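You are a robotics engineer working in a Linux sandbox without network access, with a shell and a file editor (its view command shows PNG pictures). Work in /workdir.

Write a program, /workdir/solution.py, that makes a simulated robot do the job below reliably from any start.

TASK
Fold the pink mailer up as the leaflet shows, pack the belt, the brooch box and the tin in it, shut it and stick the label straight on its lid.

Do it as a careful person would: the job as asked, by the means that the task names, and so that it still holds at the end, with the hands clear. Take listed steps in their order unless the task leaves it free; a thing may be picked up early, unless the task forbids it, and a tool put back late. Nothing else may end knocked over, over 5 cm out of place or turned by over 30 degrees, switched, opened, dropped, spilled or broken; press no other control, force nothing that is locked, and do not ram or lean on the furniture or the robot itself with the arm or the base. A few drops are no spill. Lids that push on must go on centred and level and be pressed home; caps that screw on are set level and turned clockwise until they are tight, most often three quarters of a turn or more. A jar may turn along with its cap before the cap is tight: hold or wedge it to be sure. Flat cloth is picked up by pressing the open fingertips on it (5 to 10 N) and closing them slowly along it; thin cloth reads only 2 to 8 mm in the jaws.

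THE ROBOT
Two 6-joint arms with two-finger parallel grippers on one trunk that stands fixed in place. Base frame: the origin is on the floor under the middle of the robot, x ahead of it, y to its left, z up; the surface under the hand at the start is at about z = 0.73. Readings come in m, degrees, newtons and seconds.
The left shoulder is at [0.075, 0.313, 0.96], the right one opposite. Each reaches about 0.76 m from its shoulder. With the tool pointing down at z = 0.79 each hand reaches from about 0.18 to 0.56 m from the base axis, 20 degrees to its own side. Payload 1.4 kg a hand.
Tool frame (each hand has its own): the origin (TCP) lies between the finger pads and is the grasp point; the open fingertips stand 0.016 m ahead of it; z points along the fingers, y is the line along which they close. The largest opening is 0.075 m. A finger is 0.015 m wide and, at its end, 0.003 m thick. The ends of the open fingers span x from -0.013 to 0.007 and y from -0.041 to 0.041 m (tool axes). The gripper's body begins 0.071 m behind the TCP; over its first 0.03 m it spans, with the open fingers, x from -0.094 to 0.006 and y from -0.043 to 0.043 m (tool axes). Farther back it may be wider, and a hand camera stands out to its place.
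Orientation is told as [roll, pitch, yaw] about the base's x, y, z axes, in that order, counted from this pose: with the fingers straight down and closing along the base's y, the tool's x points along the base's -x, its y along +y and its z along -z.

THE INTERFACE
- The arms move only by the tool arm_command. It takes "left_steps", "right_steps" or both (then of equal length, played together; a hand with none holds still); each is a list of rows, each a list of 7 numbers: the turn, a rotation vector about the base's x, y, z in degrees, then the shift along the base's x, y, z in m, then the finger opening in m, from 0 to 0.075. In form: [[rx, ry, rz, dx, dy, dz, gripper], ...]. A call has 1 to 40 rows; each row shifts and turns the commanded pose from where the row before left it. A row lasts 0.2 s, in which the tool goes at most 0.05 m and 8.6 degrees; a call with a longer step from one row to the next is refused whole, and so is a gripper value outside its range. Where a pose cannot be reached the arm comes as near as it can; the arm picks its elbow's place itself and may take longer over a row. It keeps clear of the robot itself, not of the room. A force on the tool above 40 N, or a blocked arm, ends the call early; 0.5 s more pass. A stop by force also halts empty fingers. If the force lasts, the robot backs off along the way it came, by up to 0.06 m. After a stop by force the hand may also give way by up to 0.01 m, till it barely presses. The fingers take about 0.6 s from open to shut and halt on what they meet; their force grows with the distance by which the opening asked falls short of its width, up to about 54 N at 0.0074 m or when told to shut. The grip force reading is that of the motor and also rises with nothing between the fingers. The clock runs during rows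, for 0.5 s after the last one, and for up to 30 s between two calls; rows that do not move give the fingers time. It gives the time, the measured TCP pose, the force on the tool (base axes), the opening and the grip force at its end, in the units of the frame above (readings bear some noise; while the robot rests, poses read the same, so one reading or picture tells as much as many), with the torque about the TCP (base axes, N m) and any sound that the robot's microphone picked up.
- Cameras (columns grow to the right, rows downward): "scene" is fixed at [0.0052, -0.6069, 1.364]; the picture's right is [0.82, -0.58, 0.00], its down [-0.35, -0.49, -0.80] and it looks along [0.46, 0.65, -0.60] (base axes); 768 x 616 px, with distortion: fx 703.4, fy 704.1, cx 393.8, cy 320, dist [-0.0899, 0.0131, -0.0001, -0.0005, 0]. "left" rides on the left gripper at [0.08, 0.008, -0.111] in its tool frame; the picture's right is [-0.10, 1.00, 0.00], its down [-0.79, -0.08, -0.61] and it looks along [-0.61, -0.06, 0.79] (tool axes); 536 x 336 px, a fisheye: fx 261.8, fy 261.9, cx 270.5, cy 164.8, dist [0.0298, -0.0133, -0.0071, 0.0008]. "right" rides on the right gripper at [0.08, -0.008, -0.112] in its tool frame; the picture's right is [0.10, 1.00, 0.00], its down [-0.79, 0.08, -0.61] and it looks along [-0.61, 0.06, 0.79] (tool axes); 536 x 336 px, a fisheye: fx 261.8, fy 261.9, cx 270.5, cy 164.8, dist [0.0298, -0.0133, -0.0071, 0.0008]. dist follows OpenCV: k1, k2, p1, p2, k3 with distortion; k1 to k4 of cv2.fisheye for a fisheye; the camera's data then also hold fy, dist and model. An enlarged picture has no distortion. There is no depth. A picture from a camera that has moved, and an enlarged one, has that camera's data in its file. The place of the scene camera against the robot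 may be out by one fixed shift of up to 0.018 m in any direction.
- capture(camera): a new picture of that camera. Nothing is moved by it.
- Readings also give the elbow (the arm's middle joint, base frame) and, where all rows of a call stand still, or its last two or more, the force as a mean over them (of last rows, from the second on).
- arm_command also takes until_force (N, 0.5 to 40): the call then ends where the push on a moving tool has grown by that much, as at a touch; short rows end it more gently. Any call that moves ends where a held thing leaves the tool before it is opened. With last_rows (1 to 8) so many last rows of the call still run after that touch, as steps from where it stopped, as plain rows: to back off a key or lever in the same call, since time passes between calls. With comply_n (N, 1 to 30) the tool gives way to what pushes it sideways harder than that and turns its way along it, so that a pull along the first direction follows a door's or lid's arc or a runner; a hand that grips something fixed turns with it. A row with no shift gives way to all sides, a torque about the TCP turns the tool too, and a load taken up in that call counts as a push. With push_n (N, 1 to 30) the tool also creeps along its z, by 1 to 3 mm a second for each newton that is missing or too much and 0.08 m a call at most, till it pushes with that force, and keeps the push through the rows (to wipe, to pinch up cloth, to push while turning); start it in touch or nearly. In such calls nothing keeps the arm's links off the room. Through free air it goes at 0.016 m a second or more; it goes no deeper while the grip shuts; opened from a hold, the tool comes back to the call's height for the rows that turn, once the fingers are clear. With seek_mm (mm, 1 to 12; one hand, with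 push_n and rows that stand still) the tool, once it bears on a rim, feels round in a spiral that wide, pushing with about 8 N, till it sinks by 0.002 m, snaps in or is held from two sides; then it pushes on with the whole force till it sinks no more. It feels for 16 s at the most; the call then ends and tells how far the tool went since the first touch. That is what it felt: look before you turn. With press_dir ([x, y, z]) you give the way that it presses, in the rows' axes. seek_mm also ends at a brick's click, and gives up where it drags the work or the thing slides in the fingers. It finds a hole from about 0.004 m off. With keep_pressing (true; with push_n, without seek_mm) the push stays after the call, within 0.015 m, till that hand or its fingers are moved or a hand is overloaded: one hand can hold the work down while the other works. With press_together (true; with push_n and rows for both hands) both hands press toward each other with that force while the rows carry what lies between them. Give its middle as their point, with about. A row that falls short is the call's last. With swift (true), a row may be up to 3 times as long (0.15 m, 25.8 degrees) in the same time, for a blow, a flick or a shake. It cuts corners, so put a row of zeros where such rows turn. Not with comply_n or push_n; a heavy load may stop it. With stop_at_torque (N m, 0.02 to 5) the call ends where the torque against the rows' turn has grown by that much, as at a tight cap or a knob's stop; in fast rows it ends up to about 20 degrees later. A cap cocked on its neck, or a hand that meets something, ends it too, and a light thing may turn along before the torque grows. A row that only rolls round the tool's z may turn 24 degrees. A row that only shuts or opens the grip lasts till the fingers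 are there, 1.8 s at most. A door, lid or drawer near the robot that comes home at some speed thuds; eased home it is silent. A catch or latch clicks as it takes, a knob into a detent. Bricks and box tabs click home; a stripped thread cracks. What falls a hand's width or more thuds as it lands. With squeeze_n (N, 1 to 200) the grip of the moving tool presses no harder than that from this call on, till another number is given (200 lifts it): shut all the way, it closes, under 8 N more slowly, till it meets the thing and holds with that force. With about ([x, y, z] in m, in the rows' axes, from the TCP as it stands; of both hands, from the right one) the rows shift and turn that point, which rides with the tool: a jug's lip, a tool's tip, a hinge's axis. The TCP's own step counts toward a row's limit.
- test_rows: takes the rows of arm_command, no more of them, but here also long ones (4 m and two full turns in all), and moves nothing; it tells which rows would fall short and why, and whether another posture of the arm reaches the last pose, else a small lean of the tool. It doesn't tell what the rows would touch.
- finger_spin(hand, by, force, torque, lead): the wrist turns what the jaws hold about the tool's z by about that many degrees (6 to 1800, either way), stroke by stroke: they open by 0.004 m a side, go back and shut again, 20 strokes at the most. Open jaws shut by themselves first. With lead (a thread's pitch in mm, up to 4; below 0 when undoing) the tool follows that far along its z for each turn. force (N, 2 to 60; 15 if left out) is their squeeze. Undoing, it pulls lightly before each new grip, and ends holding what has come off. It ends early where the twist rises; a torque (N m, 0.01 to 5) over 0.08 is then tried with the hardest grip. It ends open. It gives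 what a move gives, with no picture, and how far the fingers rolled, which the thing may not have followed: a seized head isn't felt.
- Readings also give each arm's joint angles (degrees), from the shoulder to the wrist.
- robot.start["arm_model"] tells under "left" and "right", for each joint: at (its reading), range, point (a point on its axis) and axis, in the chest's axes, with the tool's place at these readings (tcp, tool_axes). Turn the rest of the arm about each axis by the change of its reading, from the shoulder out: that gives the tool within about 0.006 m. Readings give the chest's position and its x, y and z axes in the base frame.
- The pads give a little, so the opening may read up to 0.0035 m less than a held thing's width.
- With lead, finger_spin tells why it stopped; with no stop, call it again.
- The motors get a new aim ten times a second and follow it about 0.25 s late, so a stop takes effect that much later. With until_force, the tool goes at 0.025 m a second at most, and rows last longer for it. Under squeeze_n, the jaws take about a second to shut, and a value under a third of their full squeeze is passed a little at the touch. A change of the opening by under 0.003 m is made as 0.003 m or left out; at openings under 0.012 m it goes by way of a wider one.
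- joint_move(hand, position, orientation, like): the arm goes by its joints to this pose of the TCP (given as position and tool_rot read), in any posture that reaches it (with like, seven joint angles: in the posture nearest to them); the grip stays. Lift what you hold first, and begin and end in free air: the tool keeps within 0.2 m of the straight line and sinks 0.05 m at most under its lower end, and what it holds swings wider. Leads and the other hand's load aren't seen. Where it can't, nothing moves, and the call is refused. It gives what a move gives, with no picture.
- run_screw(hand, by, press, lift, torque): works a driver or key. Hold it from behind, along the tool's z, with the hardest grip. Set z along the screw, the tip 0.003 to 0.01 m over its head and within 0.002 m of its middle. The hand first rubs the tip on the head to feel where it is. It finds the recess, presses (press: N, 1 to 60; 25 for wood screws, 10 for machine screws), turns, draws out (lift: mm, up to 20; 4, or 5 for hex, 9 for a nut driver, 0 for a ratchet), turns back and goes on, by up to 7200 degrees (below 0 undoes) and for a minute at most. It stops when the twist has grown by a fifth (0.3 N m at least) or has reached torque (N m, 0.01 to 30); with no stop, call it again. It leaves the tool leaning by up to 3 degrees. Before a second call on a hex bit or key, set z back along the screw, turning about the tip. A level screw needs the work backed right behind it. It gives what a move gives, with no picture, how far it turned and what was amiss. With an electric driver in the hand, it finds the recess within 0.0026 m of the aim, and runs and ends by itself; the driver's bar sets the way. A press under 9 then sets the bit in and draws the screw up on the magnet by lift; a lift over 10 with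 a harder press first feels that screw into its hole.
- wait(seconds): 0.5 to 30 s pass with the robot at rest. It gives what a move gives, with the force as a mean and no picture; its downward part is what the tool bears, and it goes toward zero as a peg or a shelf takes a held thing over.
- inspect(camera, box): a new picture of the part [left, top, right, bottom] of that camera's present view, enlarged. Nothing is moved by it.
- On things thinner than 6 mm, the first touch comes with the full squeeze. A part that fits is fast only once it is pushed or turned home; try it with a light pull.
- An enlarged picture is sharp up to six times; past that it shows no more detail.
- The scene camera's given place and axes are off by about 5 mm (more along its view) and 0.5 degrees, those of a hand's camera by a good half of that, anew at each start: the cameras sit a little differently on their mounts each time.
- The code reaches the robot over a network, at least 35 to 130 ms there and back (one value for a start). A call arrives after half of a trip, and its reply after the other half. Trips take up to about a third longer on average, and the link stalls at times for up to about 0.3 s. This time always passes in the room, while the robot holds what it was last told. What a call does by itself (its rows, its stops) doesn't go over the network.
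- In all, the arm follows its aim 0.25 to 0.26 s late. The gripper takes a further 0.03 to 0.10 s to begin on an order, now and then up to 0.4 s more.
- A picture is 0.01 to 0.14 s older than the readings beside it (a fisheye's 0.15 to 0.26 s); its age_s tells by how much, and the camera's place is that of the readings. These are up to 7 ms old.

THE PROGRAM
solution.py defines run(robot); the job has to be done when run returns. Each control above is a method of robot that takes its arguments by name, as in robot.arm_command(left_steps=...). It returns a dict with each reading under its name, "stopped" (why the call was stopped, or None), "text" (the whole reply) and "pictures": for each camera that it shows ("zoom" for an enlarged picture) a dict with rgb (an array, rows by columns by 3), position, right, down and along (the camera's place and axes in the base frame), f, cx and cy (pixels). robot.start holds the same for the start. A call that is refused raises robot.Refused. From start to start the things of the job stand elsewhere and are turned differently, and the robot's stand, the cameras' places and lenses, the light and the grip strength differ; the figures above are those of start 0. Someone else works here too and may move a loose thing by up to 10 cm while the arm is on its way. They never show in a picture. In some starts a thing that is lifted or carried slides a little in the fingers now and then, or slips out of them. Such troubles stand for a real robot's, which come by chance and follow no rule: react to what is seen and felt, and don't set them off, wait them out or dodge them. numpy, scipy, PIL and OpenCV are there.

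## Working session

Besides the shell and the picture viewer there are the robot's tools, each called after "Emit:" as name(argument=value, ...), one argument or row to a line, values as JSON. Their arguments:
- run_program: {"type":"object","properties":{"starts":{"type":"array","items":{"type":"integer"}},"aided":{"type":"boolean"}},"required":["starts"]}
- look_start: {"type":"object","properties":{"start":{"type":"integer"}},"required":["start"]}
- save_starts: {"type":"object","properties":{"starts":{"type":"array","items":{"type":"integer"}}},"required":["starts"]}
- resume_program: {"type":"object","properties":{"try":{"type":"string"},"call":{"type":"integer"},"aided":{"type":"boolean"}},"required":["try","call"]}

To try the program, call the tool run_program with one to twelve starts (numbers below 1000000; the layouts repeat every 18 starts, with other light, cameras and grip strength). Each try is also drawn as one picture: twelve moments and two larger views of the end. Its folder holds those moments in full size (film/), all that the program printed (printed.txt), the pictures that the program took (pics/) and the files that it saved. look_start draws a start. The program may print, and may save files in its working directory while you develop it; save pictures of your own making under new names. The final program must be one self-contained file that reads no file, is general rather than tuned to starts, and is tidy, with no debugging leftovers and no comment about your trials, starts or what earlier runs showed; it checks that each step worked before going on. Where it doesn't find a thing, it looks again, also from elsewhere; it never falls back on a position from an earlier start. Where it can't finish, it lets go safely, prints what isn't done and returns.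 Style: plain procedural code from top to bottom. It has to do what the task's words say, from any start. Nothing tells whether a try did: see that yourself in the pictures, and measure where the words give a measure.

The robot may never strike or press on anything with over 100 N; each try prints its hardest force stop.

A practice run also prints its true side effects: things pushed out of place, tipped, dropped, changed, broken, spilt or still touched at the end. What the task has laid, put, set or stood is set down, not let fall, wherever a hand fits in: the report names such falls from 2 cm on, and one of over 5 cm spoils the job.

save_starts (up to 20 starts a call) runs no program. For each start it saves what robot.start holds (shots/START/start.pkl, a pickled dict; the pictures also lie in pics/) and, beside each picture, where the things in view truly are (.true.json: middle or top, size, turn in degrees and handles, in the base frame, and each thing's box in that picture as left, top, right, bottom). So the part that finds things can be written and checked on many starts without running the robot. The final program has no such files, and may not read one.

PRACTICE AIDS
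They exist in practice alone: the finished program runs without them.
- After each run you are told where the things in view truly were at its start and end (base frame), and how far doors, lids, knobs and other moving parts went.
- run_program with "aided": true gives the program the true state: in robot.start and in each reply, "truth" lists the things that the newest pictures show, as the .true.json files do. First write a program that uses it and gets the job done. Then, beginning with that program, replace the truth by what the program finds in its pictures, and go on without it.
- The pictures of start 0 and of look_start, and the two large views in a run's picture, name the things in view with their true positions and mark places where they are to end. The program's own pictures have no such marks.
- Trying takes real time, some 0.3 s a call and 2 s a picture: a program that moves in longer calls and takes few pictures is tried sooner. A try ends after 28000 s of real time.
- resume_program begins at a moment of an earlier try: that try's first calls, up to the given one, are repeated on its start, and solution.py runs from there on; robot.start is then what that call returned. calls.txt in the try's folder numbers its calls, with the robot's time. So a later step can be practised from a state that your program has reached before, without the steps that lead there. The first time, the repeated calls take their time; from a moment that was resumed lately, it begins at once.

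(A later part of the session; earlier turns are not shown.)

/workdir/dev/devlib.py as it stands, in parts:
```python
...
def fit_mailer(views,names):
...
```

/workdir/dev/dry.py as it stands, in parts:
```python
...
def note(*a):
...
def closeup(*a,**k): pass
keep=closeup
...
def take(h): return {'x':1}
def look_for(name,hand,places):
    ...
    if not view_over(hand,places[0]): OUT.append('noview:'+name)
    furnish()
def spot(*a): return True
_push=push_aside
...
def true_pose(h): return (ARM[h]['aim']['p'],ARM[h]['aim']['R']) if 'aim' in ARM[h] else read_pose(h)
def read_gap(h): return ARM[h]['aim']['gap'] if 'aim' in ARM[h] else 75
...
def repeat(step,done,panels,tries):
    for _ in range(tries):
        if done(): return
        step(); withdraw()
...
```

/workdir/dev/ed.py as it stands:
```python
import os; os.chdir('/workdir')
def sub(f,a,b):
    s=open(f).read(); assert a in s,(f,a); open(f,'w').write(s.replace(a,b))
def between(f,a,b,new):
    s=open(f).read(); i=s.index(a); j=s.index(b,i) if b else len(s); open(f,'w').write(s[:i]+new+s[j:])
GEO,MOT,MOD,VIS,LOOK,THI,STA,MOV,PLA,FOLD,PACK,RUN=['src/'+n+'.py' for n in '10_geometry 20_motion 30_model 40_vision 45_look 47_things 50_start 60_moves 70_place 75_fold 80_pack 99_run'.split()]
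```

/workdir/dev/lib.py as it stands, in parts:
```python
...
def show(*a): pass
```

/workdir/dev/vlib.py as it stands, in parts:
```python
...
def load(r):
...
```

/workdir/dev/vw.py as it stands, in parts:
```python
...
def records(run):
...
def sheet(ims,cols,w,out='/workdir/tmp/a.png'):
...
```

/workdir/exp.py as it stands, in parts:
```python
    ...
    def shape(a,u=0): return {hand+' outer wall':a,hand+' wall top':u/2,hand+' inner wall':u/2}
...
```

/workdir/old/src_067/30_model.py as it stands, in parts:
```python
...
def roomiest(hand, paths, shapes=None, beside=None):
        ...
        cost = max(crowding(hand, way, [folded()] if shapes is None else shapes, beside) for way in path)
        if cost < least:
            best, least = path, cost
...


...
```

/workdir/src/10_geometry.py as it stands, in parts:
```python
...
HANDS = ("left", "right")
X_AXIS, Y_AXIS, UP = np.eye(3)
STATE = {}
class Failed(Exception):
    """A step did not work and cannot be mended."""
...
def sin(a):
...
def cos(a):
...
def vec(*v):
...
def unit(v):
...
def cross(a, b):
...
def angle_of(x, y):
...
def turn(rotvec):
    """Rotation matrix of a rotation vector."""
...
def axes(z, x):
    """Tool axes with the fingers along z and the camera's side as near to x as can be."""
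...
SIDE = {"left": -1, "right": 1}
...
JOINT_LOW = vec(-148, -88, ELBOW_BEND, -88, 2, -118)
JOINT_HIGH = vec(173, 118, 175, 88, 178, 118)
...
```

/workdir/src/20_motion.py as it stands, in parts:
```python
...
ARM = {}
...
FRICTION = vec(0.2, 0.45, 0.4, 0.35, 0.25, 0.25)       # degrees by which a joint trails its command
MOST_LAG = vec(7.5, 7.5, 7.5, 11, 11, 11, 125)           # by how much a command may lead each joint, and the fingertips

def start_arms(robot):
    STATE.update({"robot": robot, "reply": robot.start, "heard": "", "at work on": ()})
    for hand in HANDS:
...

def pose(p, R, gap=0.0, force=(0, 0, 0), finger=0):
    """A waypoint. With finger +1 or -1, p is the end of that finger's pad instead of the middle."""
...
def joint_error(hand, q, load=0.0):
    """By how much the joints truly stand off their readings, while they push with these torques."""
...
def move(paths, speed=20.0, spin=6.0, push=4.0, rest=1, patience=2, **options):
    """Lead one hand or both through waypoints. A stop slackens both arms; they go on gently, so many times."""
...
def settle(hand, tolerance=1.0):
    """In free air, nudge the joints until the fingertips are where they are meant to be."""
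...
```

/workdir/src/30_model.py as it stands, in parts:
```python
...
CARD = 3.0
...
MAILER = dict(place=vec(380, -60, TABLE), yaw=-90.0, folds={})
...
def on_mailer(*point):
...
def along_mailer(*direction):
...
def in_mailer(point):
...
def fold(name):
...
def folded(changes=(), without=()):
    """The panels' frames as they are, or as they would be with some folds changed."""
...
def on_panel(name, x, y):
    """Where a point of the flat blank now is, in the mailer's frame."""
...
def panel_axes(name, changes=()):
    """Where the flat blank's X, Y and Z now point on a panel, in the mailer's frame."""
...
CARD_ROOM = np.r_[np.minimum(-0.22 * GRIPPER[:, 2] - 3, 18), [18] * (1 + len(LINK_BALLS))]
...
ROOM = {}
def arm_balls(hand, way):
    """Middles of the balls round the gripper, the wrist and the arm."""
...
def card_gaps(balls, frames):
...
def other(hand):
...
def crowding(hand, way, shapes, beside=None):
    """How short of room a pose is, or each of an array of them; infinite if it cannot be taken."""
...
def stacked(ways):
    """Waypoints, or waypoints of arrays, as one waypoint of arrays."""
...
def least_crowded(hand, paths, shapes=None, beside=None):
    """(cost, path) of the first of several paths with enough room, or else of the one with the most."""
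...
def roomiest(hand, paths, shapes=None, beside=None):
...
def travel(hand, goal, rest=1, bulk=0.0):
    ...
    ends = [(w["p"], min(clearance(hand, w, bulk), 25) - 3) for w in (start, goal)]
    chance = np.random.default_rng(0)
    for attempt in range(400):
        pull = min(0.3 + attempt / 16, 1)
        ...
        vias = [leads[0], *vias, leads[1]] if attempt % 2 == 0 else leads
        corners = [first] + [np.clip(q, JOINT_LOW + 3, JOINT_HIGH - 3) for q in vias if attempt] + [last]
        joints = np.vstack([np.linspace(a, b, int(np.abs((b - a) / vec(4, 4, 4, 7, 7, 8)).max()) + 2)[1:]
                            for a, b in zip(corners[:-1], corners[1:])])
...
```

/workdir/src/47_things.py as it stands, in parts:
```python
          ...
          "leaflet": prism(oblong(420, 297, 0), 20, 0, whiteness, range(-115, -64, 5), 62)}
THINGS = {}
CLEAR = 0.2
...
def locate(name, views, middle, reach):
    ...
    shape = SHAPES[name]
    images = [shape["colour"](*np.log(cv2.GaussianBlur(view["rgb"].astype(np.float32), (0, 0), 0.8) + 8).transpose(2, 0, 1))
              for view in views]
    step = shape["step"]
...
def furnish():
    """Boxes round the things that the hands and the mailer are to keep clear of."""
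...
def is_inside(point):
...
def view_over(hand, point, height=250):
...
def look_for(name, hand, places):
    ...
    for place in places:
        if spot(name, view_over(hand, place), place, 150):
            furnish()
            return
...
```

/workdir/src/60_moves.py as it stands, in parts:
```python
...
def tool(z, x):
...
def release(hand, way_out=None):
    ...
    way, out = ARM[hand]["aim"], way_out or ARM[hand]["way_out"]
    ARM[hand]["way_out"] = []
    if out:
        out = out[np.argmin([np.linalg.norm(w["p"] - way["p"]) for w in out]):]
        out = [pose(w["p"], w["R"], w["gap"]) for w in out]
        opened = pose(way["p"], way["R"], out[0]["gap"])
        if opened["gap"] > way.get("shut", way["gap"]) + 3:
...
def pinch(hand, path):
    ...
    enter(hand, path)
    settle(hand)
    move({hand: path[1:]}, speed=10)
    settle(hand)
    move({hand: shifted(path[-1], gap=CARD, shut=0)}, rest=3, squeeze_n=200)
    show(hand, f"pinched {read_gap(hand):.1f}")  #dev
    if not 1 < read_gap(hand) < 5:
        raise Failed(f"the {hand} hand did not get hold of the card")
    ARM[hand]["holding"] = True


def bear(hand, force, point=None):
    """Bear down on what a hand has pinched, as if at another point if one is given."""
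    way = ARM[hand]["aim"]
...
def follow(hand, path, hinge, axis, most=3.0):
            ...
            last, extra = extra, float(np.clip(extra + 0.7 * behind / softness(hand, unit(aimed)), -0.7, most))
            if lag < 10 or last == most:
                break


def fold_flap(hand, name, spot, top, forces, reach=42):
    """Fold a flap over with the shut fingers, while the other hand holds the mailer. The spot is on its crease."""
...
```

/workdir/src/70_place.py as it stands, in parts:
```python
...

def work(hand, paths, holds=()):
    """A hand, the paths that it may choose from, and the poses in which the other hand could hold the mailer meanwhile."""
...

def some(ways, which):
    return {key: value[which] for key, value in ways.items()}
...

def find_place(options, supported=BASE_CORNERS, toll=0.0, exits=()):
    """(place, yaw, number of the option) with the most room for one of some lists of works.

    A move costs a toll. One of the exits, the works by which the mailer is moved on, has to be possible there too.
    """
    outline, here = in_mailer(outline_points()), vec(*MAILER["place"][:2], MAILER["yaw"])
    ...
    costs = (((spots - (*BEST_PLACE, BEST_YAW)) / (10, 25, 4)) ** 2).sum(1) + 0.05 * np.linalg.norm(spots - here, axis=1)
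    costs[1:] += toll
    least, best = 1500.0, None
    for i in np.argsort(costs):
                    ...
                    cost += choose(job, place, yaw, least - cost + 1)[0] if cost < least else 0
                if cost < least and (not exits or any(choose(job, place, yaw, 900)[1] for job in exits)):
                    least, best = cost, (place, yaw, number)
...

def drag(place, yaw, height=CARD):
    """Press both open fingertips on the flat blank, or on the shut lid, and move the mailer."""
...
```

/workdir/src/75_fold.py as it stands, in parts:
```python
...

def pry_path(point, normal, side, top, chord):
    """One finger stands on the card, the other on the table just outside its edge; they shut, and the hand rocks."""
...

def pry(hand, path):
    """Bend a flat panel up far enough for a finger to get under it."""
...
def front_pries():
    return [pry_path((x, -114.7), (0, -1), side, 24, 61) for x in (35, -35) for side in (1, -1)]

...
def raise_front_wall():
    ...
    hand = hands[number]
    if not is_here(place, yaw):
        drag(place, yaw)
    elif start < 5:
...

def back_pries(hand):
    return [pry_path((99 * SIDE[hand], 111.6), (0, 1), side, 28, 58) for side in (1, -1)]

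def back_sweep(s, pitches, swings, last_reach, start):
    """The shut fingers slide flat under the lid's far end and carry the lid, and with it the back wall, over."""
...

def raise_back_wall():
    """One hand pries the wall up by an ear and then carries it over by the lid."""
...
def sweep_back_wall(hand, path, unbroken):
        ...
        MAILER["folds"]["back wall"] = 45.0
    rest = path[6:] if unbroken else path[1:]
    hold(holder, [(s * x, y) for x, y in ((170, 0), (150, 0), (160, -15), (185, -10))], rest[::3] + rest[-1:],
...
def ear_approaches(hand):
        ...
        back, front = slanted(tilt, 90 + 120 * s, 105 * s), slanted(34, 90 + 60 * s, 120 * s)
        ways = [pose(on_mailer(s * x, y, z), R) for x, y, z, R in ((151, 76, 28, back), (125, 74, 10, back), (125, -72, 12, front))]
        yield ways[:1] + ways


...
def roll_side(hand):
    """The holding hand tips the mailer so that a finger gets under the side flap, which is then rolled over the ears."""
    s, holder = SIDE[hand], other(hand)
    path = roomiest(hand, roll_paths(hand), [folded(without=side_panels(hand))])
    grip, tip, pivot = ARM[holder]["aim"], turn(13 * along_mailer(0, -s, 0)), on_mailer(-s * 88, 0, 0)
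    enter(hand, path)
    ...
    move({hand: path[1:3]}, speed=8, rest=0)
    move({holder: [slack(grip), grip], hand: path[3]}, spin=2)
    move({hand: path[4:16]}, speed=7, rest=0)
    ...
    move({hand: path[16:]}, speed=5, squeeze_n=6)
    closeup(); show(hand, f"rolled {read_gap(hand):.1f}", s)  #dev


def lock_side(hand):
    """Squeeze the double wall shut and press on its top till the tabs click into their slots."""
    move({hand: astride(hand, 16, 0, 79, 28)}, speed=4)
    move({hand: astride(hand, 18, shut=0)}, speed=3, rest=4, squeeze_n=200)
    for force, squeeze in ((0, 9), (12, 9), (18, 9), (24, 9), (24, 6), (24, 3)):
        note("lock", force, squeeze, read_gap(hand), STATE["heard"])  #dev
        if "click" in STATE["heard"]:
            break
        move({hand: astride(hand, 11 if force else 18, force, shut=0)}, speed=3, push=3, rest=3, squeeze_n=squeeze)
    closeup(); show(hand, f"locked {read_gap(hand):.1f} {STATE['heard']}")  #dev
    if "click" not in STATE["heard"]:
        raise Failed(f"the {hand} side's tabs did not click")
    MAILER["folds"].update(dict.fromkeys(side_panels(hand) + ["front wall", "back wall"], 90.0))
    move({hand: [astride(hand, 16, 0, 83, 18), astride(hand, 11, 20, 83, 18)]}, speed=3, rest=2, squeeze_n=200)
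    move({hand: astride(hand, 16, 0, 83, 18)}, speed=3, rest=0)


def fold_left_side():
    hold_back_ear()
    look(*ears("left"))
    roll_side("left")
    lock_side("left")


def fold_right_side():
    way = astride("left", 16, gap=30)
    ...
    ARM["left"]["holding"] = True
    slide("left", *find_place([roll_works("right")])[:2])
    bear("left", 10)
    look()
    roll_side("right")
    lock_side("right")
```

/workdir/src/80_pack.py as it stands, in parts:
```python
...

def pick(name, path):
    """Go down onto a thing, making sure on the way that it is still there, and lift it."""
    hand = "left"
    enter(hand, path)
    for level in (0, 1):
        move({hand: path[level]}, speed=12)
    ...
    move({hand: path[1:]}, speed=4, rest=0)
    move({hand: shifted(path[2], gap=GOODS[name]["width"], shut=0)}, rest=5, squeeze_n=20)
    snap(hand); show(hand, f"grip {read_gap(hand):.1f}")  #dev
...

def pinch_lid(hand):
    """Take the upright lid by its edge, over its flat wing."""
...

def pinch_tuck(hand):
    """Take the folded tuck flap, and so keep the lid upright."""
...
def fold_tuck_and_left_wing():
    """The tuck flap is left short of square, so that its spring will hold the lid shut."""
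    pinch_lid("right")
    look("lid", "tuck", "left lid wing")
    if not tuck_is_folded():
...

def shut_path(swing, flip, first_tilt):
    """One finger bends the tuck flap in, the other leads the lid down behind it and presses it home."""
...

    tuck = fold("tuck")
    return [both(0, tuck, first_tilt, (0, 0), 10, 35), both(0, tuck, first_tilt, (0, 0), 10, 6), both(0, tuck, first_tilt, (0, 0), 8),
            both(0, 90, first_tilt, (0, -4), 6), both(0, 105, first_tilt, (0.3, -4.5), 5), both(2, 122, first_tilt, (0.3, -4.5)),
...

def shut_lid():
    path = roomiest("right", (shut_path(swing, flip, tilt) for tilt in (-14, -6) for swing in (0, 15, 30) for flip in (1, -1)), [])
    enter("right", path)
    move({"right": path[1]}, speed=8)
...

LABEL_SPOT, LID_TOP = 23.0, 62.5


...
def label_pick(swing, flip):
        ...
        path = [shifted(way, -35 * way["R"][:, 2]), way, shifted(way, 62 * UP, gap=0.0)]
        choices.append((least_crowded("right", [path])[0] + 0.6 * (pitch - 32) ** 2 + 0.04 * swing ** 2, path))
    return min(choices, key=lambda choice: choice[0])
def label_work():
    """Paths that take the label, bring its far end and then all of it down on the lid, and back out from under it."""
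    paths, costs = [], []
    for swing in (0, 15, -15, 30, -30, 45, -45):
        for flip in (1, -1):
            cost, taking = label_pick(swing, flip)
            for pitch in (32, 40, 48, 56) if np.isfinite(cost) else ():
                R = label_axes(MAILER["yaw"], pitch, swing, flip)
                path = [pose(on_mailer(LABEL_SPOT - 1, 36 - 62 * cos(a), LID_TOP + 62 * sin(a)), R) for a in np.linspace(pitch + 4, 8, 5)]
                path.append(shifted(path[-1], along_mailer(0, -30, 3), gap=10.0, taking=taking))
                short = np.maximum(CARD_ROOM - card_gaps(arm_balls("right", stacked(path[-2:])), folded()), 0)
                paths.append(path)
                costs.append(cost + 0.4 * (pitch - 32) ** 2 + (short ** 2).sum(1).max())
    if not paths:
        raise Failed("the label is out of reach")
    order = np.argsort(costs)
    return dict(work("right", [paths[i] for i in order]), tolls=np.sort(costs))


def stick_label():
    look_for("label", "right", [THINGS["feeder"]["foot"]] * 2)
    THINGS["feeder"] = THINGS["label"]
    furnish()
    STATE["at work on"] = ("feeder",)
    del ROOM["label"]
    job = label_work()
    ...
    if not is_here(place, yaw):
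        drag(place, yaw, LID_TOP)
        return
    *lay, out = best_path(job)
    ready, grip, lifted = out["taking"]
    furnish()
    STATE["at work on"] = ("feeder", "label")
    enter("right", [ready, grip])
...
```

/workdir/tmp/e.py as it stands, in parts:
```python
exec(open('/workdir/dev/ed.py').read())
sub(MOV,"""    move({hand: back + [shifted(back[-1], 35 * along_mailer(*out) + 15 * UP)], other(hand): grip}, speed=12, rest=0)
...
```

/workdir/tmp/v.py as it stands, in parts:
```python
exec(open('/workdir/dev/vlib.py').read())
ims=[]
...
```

```bash
cd /workdir; cp -r src old/src_073; cat > tmp/e1.py <<'E'
exec(open('/workdir/dev/ed.py').read())
# joint limits of the commands
sub(MOD,'''        corners = [first] + [np.clip(q, JOINT_LOW + 3, JOINT_HIGH - 3) for q in vias if attempt] + [last]
''','''        vias = [np.clip(q, *(np.clip(ends + joint_error(hand, q), *limits) for ends in limits)) for q in vias if attempt]
        corners = [first, *vias, last]
''')
sub(MOD,'''    chance = np.random.default_rng(0)
    for attempt in range(400):''','''    chance, limits = np.random.default_rng(0), (JOINT_LOW + 3, JOINT_HIGH - 3)
    for attempt in range(400):''')
sub(MOD,'''np.clip(ends + joint_error(hand, q), *limits) for ends in limits''','''np.clip(end + joint_error(hand, q), *limits) for end in limits''')
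sub(MOT,'11, 11, 11, 125)','11, 11, 11, 112)')
# follow
sub(MOV,'''            if lag < 10 or last == most:
                break
''','''            if lag < 10 or last == most:
                break
        if lag > 45:
            raise Failed(f"a flap does not give way to the {hand} hand")
''')
# work
between(PLA,'def work(hand','def some(','''def work(hand, paths, holds=(), shapes=(), tolls=0.0):
    """A hand, the paths that it may choose from, and the poses in which the other hand could hold the mailer meanwhile.

    Paths that come close to the card in one of some shapes cost a toll.
    """
    paths = list(paths)
    ways = stacked([stacked(path if len(path) < 5 else path[1:3] + path[4::3] + path[-1:]) for path in paths])
    tolls = tolls + np.zeros(len(paths))
    for frames in shapes:
        tolls += (np.maximum(CARD_ROOM - card_gaps(arm_balls(hand, ways), frames), 0) ** 2).sum(2).max(1)
    order = np.argsort(tolls, kind="stable")
    return dict(hand=hand, paths=[paths[i] for i in order], ways=some(ways, order), holds=holds and stacked(holds), tolls=tolls[order])


def presses(hand, spot, force):
    return [pose(on_mailer(*(*spot, CARD)[:3]), slanted(tilt, 90 + SIDE[hand] * heading, roll), 0, -force * UP)
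            for tilt in (12, 34) for heading in (30, 80, 130, 180) for roll in (-60, 0, 60, 180)]


''')
sub(PLA,'''    costs[1:] += toll
''','''    costs[1:] += toll + 200 * STATE["drags"]
''')
sub(PLA,'''def find_place(options, supported=BASE_CORNERS, toll=0.0, exits=()):
    """(place, yaw, number of the option) with the most room for one of some lists of works.

    A move costs a toll. One of the exits, the works by which the mailer is moved on, has to be possible there too.
    """''','''def find_place(options, supported=BASE_CORNERS, toll=0.0):
    """(place, yaw, number of the option) with the most room for one of some lists of works. A move costs a toll."""''')
sub(PLA,'if cost < least and (not exits or any(choose(job, place, yaw, 900)[1] for job in exits)):','if cost < least:')
sub(PLA,'least, best = 1500.0, None','least, best = 1500.0 + 200 * STATE["drags"], None')
s=open(PLA).read(); open(PLA,'w').write(s[:s.index('def drag(')]+'''def drag(place, yaw, spreads=(170, 135, 195, 105), height=CARD):
    """Press the shut fingers of both hands on the card, far apart, and move the mailer."""
    force = 6.0
    choices = {hand: [way for x in spreads for way in presses(hand, (SIDE[hand] * x, 0, height), force)] for hand in HANDS}

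    def costs(hand, beside):
        ways = stacked(choices[hand])
        return (crowding(hand, ways, [folded()], beside) + np.linspace(0, 30, len(choices[hand]))
                + crowding(hand, carried(ways, place, yaw), [], [carried(way, place, yaw) for way in beside]))

    alone = costs("left", [])
    lefts = np.argsort(alone)[:12]
    pairs = np.array([alone[i] + costs("right", [choices["left"][i]]) for i in lefts])
    note("room both", pairs.min())  #dev
    if np.isinf(pairs.min()):
        raise Failed("there is no room to move the mailer")
    i, k = np.unravel_index(pairs.argmin(), pairs.shape)
    ways, paths = {"left": choices["left"][lefts[i]], "right": choices["right"][k]}, {}
    STATE["drags"] += 1
    for hand, way in ways.items():
        press_on(hand, way, force)
        goal = carried(way, place, yaw)
        rub = force * (0.7 * unit(goal["p"] - way["p"] + 1e-6) - UP)
        paths[hand] = [dict(way, force=rub), dict(goal, force=rub)]
    move(paths, speed=6, spin=2, push=2)
    closeup(); show("left", "dragged"); show("right", "dragged")  #dev
    ends = {hand: slack(dict(path[-1], p=vec(*true_pose(hand)[0][:2], path[-1]["p"][2]))) for hand, path in paths.items()}
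    move({hand: [dict(end, force=-force * UP), end, slack(end, 25)] for hand, end in ends.items()}, push=2, speed=8, rest=0)
    for hand in HANDS:
        ARM[hand]["way_out"] = []
    MAILER.update(place=place, yaw=yaw)
''')
sub(MOT,'"heard": "", "at work on": ()}','"heard": "", "at work on": (), "drags": 0}')
sub(RUN,'''    for _ in range(tries):
        if is_done():''','''    STATE["drags"] = 0
    for _ in range(tries):
        if is_done():''')
# pry only at the front
between(FOLD,'def pry_path(','def pry(hand','''def pry_path(x, side):
    """One finger stands on the base, the other on the table just outside the wall's rim; they shut, and the hand rocks."""
    rim, outward = on_mailer(x, -114.7, 0), along_mailer(0, -1, 0)
    R = axes(-cos(2.3) * UP - sin(2.3) * outward, side * cross(outward, UP))
    heel = -int(np.sign(outward @ R[:, 1]))

    def at(lift=0.0, gap=75.0, down=0.0, lean=0.0, share=1.0, angle=0.0, **more):
        way = pose(rim - 71 * outward + (CARD + lift) * UP, turn(angle * cross(outward, UP)) @ R, gap,
                   -down * UP - lean * outward, heel)
        return dict(way, finger=heel * share, **more)

    return [at(25), at(5), at(down=16, share=0.3), at(0, 71, 16, 4, 0.3, shut=55),
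            *(at(0, 71 - a / 12, 18 + a / 4, 4, 1, a, shut=55) for a in np.arange(0, 25, 4.0))]


''')
sub(FOLD,'return [pry_path((x, -114.7), (0, -1), side, 24, 61) for x','return [pry_path(x, side) for x')
between(FOLD,'def back_pries(','def back_sweep(','')
between(FOLD,'def raise_back_wall(','    rest = path[6:]','''def back_work(hand, start):
    return work(hand, back_sweeps(hand, start), presses(other(hand), (-160 * SIDE[hand], 0), 16))


def tip_up(hand, angle, path):
    """The other hand, which has pinched a wall, tips the mailer up on this hand's side while this one goes along a path."""
    s, holder = SIDE[hand], other(hand)
    grip, tip, pivot = slack(ARM[holder]["aim"]), turn(angle * along_mailer(0, -s, 0)), on_mailer(-s * 88, 0, 0)
    move({holder: [grip, dict(grip, p=pivot + tip @ (grip["p"] - pivot), R=tip @ grip["R"])]}, spin=2.5)
    closeup(); show(holder, "rocked")  #dev
    move({hand: path}, speed=8, rest=0)


def raise_back_wall():
    """One hand tips the blank by its front wall; the other one gets under the lid and carries the back wall over by it."""
    start = fold("back wall") + 0.6 * fold("lid")
    flat = bool(start < 15)
    options = [front_holds([other(hand)]) * flat + [back_work(hand, start)] for hand in HANDS]
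    place, yaw, number = find_place(options, BASE_CORNERS, 20 if flat else 900)
    hand = HANDS[number]
    if flat or not is_here(place, yaw):
        able = hands_for_front()
        if not able:
            return drag(place, yaw)
        if hold_front([other(hand)] if other(hand) in able else able, place, yaw) == hand or not flat:
            return
    sweep_back_wall(hand, best_path(back_work(hand, start)), start < 30)


def sweep_back_wall(hand, path, unbroken):
    """The lid's weight and the crease's spring are too much for a hold on a side flap, until the crease has been broken."""
    holder, s = other(hand), SIDE[other(hand)]
    angles = np.array([angle_of(*(in_mailer(way["p"])[1:] - (54, 0))) for way in path])
    enter(hand, path)
    if unbroken:
        first, grip = [way for way, angle in zip(path, angles) if angle < 95], ARM[holder]["aim"]
        move({hand: path[1]}, speed=6)
        settle(hand)
        if ARM[holder]["way_out"]:
            tip_up(hand, 10, path[2])
            move({holder: grip}, spin=2)
            release(holder)
        hold(holder, [(0, -10), (30 * s, -10)], first[::3] + first[-1:], [{"back wall": a, "lid": 6} for a in (70, 86)], 16)
        move({hand: path[2]}, speed=4, rest=0)
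        move({hand: first[3:]}, speed=10)
        closeup(); show(hand, "first")  #dev
        move({hand: [slack(way) for way in first[:4:-1]]}, speed=12)
        release(holder)
        MAILER["folds"]["back wall"] = 45.0
''')
between(FOLD,'    grip, tip, pivot = ARM[holder]["aim"], turn(13','    move({holder: [slack(grip), grip], hand','''    grip = ARM[holder]["aim"]
    enter(hand, path)
    tip_up(hand, 13, path[1:3])
''')
sub(FOLD,'''    s, holder = SIDE[hand], other(hand)
    path = roomiest(hand, roll_paths''','''    holder = other(hand)
    path = roomiest(hand, roll_paths''')
sub(FOLD,'''rolled {read_gap(hand):.1f}", s)''','''rolled {read_gap(hand):.1f}", SIDE[hand])''')
sub(FOLD,'''        ways = [pose(on_mailer(s * x, y, z), R) for x, y, z, R in ((151, 76, 28, back), (125, 74, 10, back), (125, -72, 12, front))]
        yield ways[:1] + ways
''','''        yield [pose(on_mailer(s * x, y, z), R) for x, y, z, R in ((151, 76, 28, back), (125, 74, 10, back), (125, -72, 12, front))]
''')
between(FOLD,'def lock_side(','def fold_left_side(','''def lock_side(hand):
    """Squeeze the double wall shut, low down, and press on its top till the tabs click into their slots."""
    for _ in range(4):
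        for weight in (0, 3, 6, 9):
            move({hand: astride(hand, 16, weight, 79, 28)}, speed=4)
            if in_mailer(true_pose(hand)[0])[2] < 18.5:
                break
        move({hand: astride(hand, 17, weight, shut=0)}, speed=3, rest=4, squeeze_n=200)
        show(hand, f"squeezed {weight} {read_gap(hand):.1f} {STATE['heard']}")  #dev
        for force in (weight, 12, 20) if read_gap(hand) < 11 else ():
            if "click" not in STATE["heard"]:
                move({hand: astride(hand, 11 if force > 9 else 17, force, shut=0)}, speed=3, push=3, rest=3, squeeze_n=9)
                show(hand, f"lock {force} {read_gap(hand):.1f} {STATE['heard']}")  #dev
        move({hand: [astride(hand, 16, 0, 83, 18), astride(hand, 11, 20, 83, 18)]}, speed=3, rest=2, squeeze_n=200)
        closeup(); show(hand, f"pressed {STATE['heard']}")  #dev
        move({hand: astride(hand, 16, 0, 83, 18)}, speed=3, rest=0)
        if "click" in STATE["heard"]:
            MAILER["folds"].update(dict.fromkeys(side_panels(hand) + ["front wall", "back wall"], 90.0))
            return
    raise Failed(f"the {hand} side's tabs did not click")


''')
sub(FOLD,'''def fold_left_side():
    hold_back_ear()''','''def fold_left_side():
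    if not ears_are_in("left"):
        return fold_ears("left")
    hold_back_ear()''')
between(FOLD,'def fold_right_side(','    slide("left", *find_place([roll_works','''def hold_left_side():
    way = astride("left", 16, gap=30)
    enter("left", [shifted(way, 64 * UP), way])
    settle("left")
    move({"left": way}, speed=10)
    move({"left": astride("left", 16, shut=0)}, rest=3, squeeze_n=200)
    if not 6 < read_gap("left") < 13:
        raise Failed("the left hand did not get hold of its side wall")
    ARM["left"]["holding"] = True


def fold_right_side():
    hold_left_side()
''')
sub(FOLD,'''    roll_side("right")
    lock_side("right")
''','''    roll_side("right")
    lock_side("right")
    release("right")
    go_home("right")
    slide("left", *find_place([closing_works()], toll=20)[:2])
''')
# packing
between(PACK,'    for level in (0, 1):','    move({hand: shifted(path[2], gap=GOODS','''    settle(hand)
    was, across = THINGS[name], path[0]["R"][:, 1]
    view = take(hand)
    keep("thing", [view])  #dev
    if not spot(name, [view], was["foot"], 24) or np.linalg.norm(THINGS[name]["foot"] - was["foot"]) > 20:
        raise Failed(f"the {name} is not where it was")
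    path = [shifted(way, (THINGS[name]["foot"] - was["foot"]) @ across * across) for way in path]
    ARM[hand]["way_out"] = path[::-1]
    move({hand: path[1]}, speed=12)
    settle(hand)
    move({hand: path[2]}, speed=4, rest=0)
''')
sub(PACK,'''    ARM[hand]["way_out"] = []


def put(''','''    ARM[hand]["way_out"] = []
    return path[2]


def put(''')
sub(PACK,'''    pick(name, path)
    width = read_gap("left")
    put(name, down)
''','''    taken, width = pick(name, path), read_gap("left")
    try:
        put(name, down)
    except Failed:
        if read_gap("left") > width - 12 and not ARM["left"]["way_out"]:
            put(name, taken)
        raise
''')
between(PACK,'def pinch_lid(','def pinch_tuck(','''def lid_work():
    """Paths by which the right hand takes the upright lid by its edge, over its flat wing and clear of the tuck flap."""
    across, up, _ = panel_axes("lid")

    def path(pitch, y, flip):
        way = pose(on_mailer(*on_panel("lid", 63, y)), tool(-cos(pitch) * across - sin(pitch) * up, flip * up), 36)
        return [shifted(way, -82 * way["R"][:, 2]), shifted(way, -40 * way["R"][:, 2]), way]

    return work("right", [path(pitch, y, flip) for pitch, y in ((22, 146), (30, 145), (38, 143), (46, 150)) for flip in (1, -1)],
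                shapes=[folded({"tuck": angle}, ("lid", "right lid wing")) for angle in (fold("tuck"), 60, 120)])


''')
sub(PACK,'''    pinch_lid("right")
''','''    pinch("right", best_path(lid_work()))
    bear("right", 10)
''')
sub(PACK,'def shut_path(swing, flip, first_tilt):','def shut_path(tuck, swing, flip, first_tilt):')
sub(PACK,'''    tuck = fold("tuck")
    return [both''','''    return [both''')
sub(PACK,'''def shut_lid():
    path = roomiest("right", (shut_path(swing, flip, tilt) for tilt in (-14, -6) for swing in (0, 15, 30) for flip in (1, -1)), [])
''','''def shut_work(tuck):
    return work("right", [shut_path(tuck, swing, flip, tilt) for tilt in (-14, -6) for swing in (0, 15, 30) for flip in (1, -1)])


def closing_works():
    """What the hands have to do once the sides are locked."""
    puts = [grip_pose(on_mailer(*goods["spot"], CARD), goods["tilt"], 90, goods["width"]) for goods in GOODS.values()]
    return [lid_work(), work("left", [puts + [shifted(puts[0], 85 * UP)]]), shut_work(68), label_work()]


def shut_lid():
    path = best_path(shut_work(fold("tuck")))
''')
sub(PACK,'LABEL_SPOT, LID_TOP = 23.0, 62.5','''LABEL_SPOT, LID_TOP = 23.0, 62.5
SHUT = dict.fromkeys(("lid", "tuck", "left lid wing", "right lid wing"), 90.0)''')
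sub(PACK,'least_crowded("right", [path])[0] + 0.6','least_crowded("right", [path], [folded(SHUT)], [])[0] + 0.6')
between(PACK,'    paths, costs = [], []','    if not is_here(place, yaw):\n        drag(place, yaw, LID_TOP)','''    paths, costs = [], []
    STATE["at work on"] = ("feeder",)
    ROOM.pop("label", None)
    takings = {(swing, flip): label_pick(swing, flip) for swing in (0, 15, -15, 30, -30, 45, -45) for flip in (1, -1)}
    STATE["at work on"] = ()
    furnish()
    for (swing, flip), (cost, taking) in takings.items():
        for pitch in (32, 40, 48, 56) if np.isfinite(cost) else ():
            R = label_axes(MAILER["yaw"], pitch, swing, flip)
            path = [pose(on_mailer(LABEL_SPOT - 1, 36 - 62 * cos(a), LID_TOP + 62 * sin(a)), R) for a in np.linspace(pitch + 4, 8, 5)]
            paths.append(path + [shifted(path[-1], along_mailer(0, -30, 3), gap=10.0, taking=taking)])
            costs.append(cost + 0.4 * (pitch - 32) ** 2)
    if not paths:
        raise Failed("the label is out of reach")
    return work("right", paths, shapes=[folded(SHUT)], tolls=np.array(costs))


def stick_label():
    look_for("label", "right", [THINGS["feeder"]["foot"]] * 2)
    THINGS["feeder"] = THINGS["label"]
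    job = label_work()
    place, yaw, _ = find_place([[job]], toll=400)
''')
sub(PACK,'''        drag(place, yaw, LID_TOP)
        return
''','''        return drag(place, yaw, (62, 45), LID_TOP)
''')
sub(PACK,'''    furnish()
    STATE["at work on"] = ("feeder", "label")''','''    STATE["at work on"] = ("feeder", "label")''')
# belt on pink
sub(THI,'''THINGS = {}''','''ON_PINK = {"belt": lambda r, g, b: r + g - 2 * b}
THINGS = {}''')
sub(THI,'''    images = [shape["colour"](*np.log(cv2.GaussianBlur(view["rgb"].astype(np.float32), (0, 0), 0.8) + 8).transpose(2, 0, 1))
              for view in views]''','''    colour = ON_PINK[name] if name in ON_PINK and is_inside(middle) else shape["colour"]
    images = [colour(*np.log(cv2.GaussianBlur(view["rgb"].astype(np.float32), (0, 0), 0.8) + 8).transpose(2, 0, 1)) for view in views]''')
sub(THI,'''        if spot(name, view_over(hand, place), place, 150):
''','''        views = view_over(hand, place)
        if views and is_inside(place):
            fit_mailer(views, ())
            place = on_mailer(0, 0, in_mailer(place)[2])
        if spot(name, views, place, 60 if is_inside(place) else 150):
''')
E
python3 tmp/e1.py; cat dev/dry.py dev/dryall.sh dev/lib.py devwrap.py
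```

```text
# dry run: python3 dev/dry.py LAYOUT[,LAYOUT..] [first [last]]  or  RUN:CALL [last];  V=1 explains each plan
import sys,os,pickle,time
exec(open('/workdir/dev/lib.py').read()); exec(open('/workdir/dev/layouts.py').read())
V=os.environ.get('V'); OUT=[]
def note(*a):
    if isinstance(a[0],str) and a[0] in('room','plan','hold','no plan at','TROUBLE','no view','place','drag to'):
        if V: print(' ',*[round(x) if isinstance(x,float) and x<1e9 else x for x in a])
        elif a[0] in('room','plan','hold'): OUT.append(f'{a[0][0]}{a[1][0].upper()}{a[2]:.0f}')
        else: OUT.append(' '.join(str(round(x) if isinstance(x,float) else x) for x in a))
def closeup(*a,**k): pass
keep=closeup
snap=pause=things=lab=settle=fit_mailer=calibrate=closeup
tstr=lambda:''
[exec(open('/workdir/'+f).read(),globals()) for f in os.environ.get('EXP','').split()]
if V: exec(open('/workdir/dev/explain.py').read())
def take(h): return {'x':1}
def look_for(name,hand,places):
    if name=='label' and hand=='left': THINGS[name]=dict(foot=places[0],yaw=0)
    if not view_over(hand,places[0]): OUT.append('noview:'+name)
    furnish()
def spot(*a): return True
_push=push_aside
def push_aside(name,down,w):
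    _push(name,down,w); THINGS[name]['foot']=on_mailer(GOODS[name]['push'],GOODS[name]['spot'][1],3)
class Rb:
    start=pickle.load(open('/workdir/shots/16/start.pkl','rb'))
def play(ways,**o):
    for way in ways:
        for h in way: row_to(h,way[h])
    w={h:ARM[h]['aim'] for h in HANDS}; STATE['heard']+='click'
    v=min(room_gaps(h,w[h],[w[other(h)]]).min() for h in ways[0])
    if v<0: OUT.append(f'!!{"".join(h[0] for h in ways[0])}{in_mailer(w[h]["p"]).round()}{v:.0f}'+str([(h[0],room_gaps(h,w[h],[]).min().round().item(),int(room_gaps(h,w[h],[w[other(h)]]).argmin())) for h in ways[0]]))
    return len(ways),None
def jump(h,w): ARM[h]['exact']=True
def true_pose(h): return (ARM[h]['aim']['p'],ARM[h]['aim']['R']) if 'aim' in ARM[h] else read_pose(h)
def read_gap(h): return ARM[h]['aim']['gap'] if 'aim' in ARM[h] else 75
_repeat=repeat
def repeat(step,done,panels,tries):
    for _ in range(tries):
        if done(): return
        step(); withdraw()
        if os.environ.get('LOOK'): look()
        if fold('right back ear')>0 and fold('left outer wall')<10: MAILER['folds']['back wall']=74
    raise Failed('tries')
if not os.environ.get('LOOK'): look=closeup
def go(first,last):
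    for s in STEPS[first:last]:
        t=time.time(); OUT.clear()
        if V: print('--',s.__name__)
        try: s()
        except Failed as e: print('  ',s.__name__,*OUT,'FAILED',e); break
        print('  ',s.__name__,*OUT,f'({time.time()-t:.0f}s)',flush=True)
if ':' in sys.argv[1]:
    run,call=sys.argv[1].split(':')
    S=pickle.load(open(glob.glob(f'/workdir/runs/{run}*')[0]+f'/state_{call}.pkl','rb'))
    for k,v in S['g'].items():
        if k in globals(): globals()[k].clear(); globals()[k].update(v)
    STATE['robot']=Rb(); go(S['i'],int(sys.argv[2]) if len(sys.argv)>2 else 99)
else:
  for i in map(int,sys.argv[1].split(',')):
    start_arms(Rb()); set_layout(i); print('layout',i,MAIL[i])
    for h in HANDS: row_to(h,home(h))
    STATE['table edge']=outline_points()[:,0].min()-8
    if os.environ.get('LOOK'): survey()
    go(1,int(sys.argv[2]) if len(sys.argv)>2 else 99)
#!/bin/bash
# dryall.sh last [A B]
export OMP_NUM_THREADS=1 OPENBLAS_NUM_THREADS=1; cd /workdir
python3 dev/dry.py ${2:-0,1,2,3,4,5,6,7,8} $1 > tmp/d1.txt 2>&1 & python3 dev/dry.py ${3:-9,10,11,12,13,14,15,16,17} $1 > tmp/d2.txt 2>&1; wait
cat tmp/d1.txt tmp/d2.txt | sed -E 's/ +/ /g; s/ 730\.//g; s/do_//; s/\[ /[/g; s/(place [0-9]+ \[[^]]*\] -?[0-9]+ [01])( [rph][LR][0-9]+)* place [0-9]+ \[[^]]*\] -?[0-9]+ [01] /\1\2 /; s/ [rph][LR][0-9]{1,2}\b//g; s/place /@/g; s/ \([0-9]+s\)//; s/\.([] ])/\1/g' | awk '/^layout/{printf "\n%s",$0;next}{printf " |%s",$0}'; echo
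import glob,sys
exec(''.join(open(f).read() for f in sorted(glob.glob('/workdir/src/*.py'))))
np.set_printoptions(suppress=True,linewidth=200,precision=1)
def note(*a): pass
def show(*a): pass

def run(robot):
    import traceback
    out=open('replies.pkl','wb')
    class W:
        Refused=getattr(robot,'Refused',Exception); n=0
        start=dict(robot.start)
        def __getattr__(s,k):
            def f(**kw):
                W.n+=1
                r=getattr(robot,k)(**kw); absorb(r)
                pickle.dump((W.n,k,kw,{a:b for a,b in r.items() if a!='pictures' or W.n<200}),out); out.flush()
                return r
            return f
    globals()['WRAP']=W; w=W(); first=0
    if RESUME:
        S=pickle.load(open(f'{RESUME[0]}/state_{RESUME[1]}.pkl','rb')); W.n=RESUME[1]; W.start=S['start']
        for k,v in S['g'].items(): globals()[k].clear(); globals()[k].update(v)
        STATE['robot']=w; first=S['i']
    else: start_arms(w); absorb(W.start)
    pickle.dump((W.n,'start',{},W.start),out)
    def save(i):
        g={k:dict(globals()[k]) for k in('ARM','MAILER','ROOM','STATE','T0','TRUTH','THINGS')}; g['STATE'].pop('robot')
        pickle.dump(dict(i=i,g=g,start=W.start),open(f'state_{W.n}.pkl','wb'))
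    plain=look
    def saving_look(*names):
        plain(*names)
        if not any(ARM[h]['way_out'] for h in HANDS): save(W.i); note('saved')
    globals()['look']=saving_look
    for i,step in enumerate(STEPS+[None]):
        if i<first: continue
        W.i=i; save(i)
        note('=====',i,getattr(step,'__name__',''),f"t={STATE['reply']['time']:.0f} real={time.time()-T_START:.0f}")
        if step is None or i>=STOP: break
        try: step()
        except Exception as e:
            note('EXC',''.join(traceback.format_exc().splitlines(True)[-8:])); print('FAILED',step.__name__,repr(e)); return
```

```bash
cd /workdir; python3 - <<'E'
exec(open('/workdir/dev/ed.py').read())
sub(PACK,'''    paths, costs = [], []
    STATE["at work on"] = ("feeder",)
''','''    paths, costs = [], []
    furnish()
    STATE["at work on"] = ("feeder",)
''')
E
export OMP_NUM_THREADS=1 OPENBLAS_NUM_THREADS=1; time python3 dev/dry.py 13 2>&1 | cut -c1-260
```

```text
layout 13 (347, -66, -88)
   do_front_wall place 155 [358. -45. 730.] -90 0 place 4 [358. -45. 730.] -90 0 rR0 place 4 [358. -45. 730.] -90 0 rR2 hL5 (6s)
   do_back_wall place 12 [358. -45. 730.] -90 0 rR0 rL11 hR258 hR193 (5s)
   do_right_ears place 202 [358. -15. 730.] -90 0 rL0 pR163 pR466 (10s)
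   do_left_ears place 91 [358. -15. 730.] -90 0 rR0 pL163 pL110 (9s)
   do_left_side rL96 (0s)
   do_right_side place 31 [358. -15. 730.] -90 0 rR49 place 26 [358. -15. 730.] -90 0 (1s)
   do_packing rL0 rL26 rL0 (1s)
   do_left_flaps rR0 pL0 pL58 (7s)
   do_right_wing rL32 pR57 (4s)
   do_lid rR0 (0s)
   do_label place 26 [358. -15. 730.] -90 0 rR26 hL1 (1s)
real	0m46.788s
user	0m41.410s
sys	0m5.256s
```

```bash
cd /workdir; mkdir -p tmp/snap; (dev/dryall.sh 99 > tmp/dryall.txt 2>&1 &) ; sleep 3; python3 - <<'E'
exec(open('dev/vlib.py').read())
import glob
n=0
for d in sorted(glob.glob('runs/07[03]_start*')):
    R=[r for r in records(d[5:]) if r['kind']=='look']
    print(d[5:],len(R),end='; '); n+=len(R)
print(n); print(R[-1].keys(), R[-1]['views'][0].keys())
E
```

```text
070_start0 14; 070_start1 25; 070_start12 22; 070_start14 7; 070_start16 18; 070_start3 7; 070_start4 16; 070_start5 19; 070_start7 20; 070_start8 17; 073_start0 14; 073_start10 29; 073_start11 7; 073_start13 25; 073_start15 18; 073_start17 18; 073_start2 12; 073_start4 14; 073_start6 12; 073_start9 7; 321
dict_keys(['kind', 'n', 'views', 'truth', 'T0', 'MAILER', 'ARM', 'ROOM', 'THINGS', 'names', 'zoom']) dict_keys(['position', 'right', 'down', 'along', 'f', 'cx', 'cy', 'fy', 'dist', 'model', 'age_s', 'rgb', 'camera', 'eye', 'axes', 'q', 'load', 'gap', 'mounted', 'arms'])
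```

```bash
cd /workdir; export OMP_NUM_THREADS=1 OPENBLAS_NUM_THREADS=1; cat > dev/looks.py <<'E'
# cache of the look records with complete truth
exec(open('/workdir/dev/vlib.py').read())
import glob,os
os.makedirs('/workdir/tmp/looks',exist_ok=True)
for d in sorted(glob.glob(f'/workdir/runs/{sys.argv[1]}_start*')):
    for r in records(os.path.basename(d)):
        if r['kind']=='look' and r['views']:
            r.pop('zoom',None); pickle.dump(r,open(f"/workdir/tmp/looks/{os.path.basename(d).replace('start','')}_{r['n']:04d}.pkl",'wb'))
E
python3 dev/looks.py '07[03]'; du -sh tmp/looks; python3 - <<'E'
exec(open('dev/vlib.py').read())
import glob
ims=[]
for f in ['070_1_','070_7_','070_16_','073_0_','073_2_','073_17_']:
    f=sorted(glob.glob('tmp/looks/'+f+'*'))[-2]; r=pickle.load(open(f,'rb')); V=load(r)
    for v in (V[0],V[-1]):
        L=np.log(cv2.GaussianBlur(v['rgb'].astype(np.float32),(0,0),1)+8); p=(L[...,0]+L[...,2])/2-L[...,1]
        ims+=[v['rgb'],cv2.applyColorMap(np.clip((p+0.1)*500,0,255).astype(np.uint8),cv2.COLORMAP_JET)[...,::-1]]
sheet(ims,4,400)
E
```

```text
837M	tmp/looks
```

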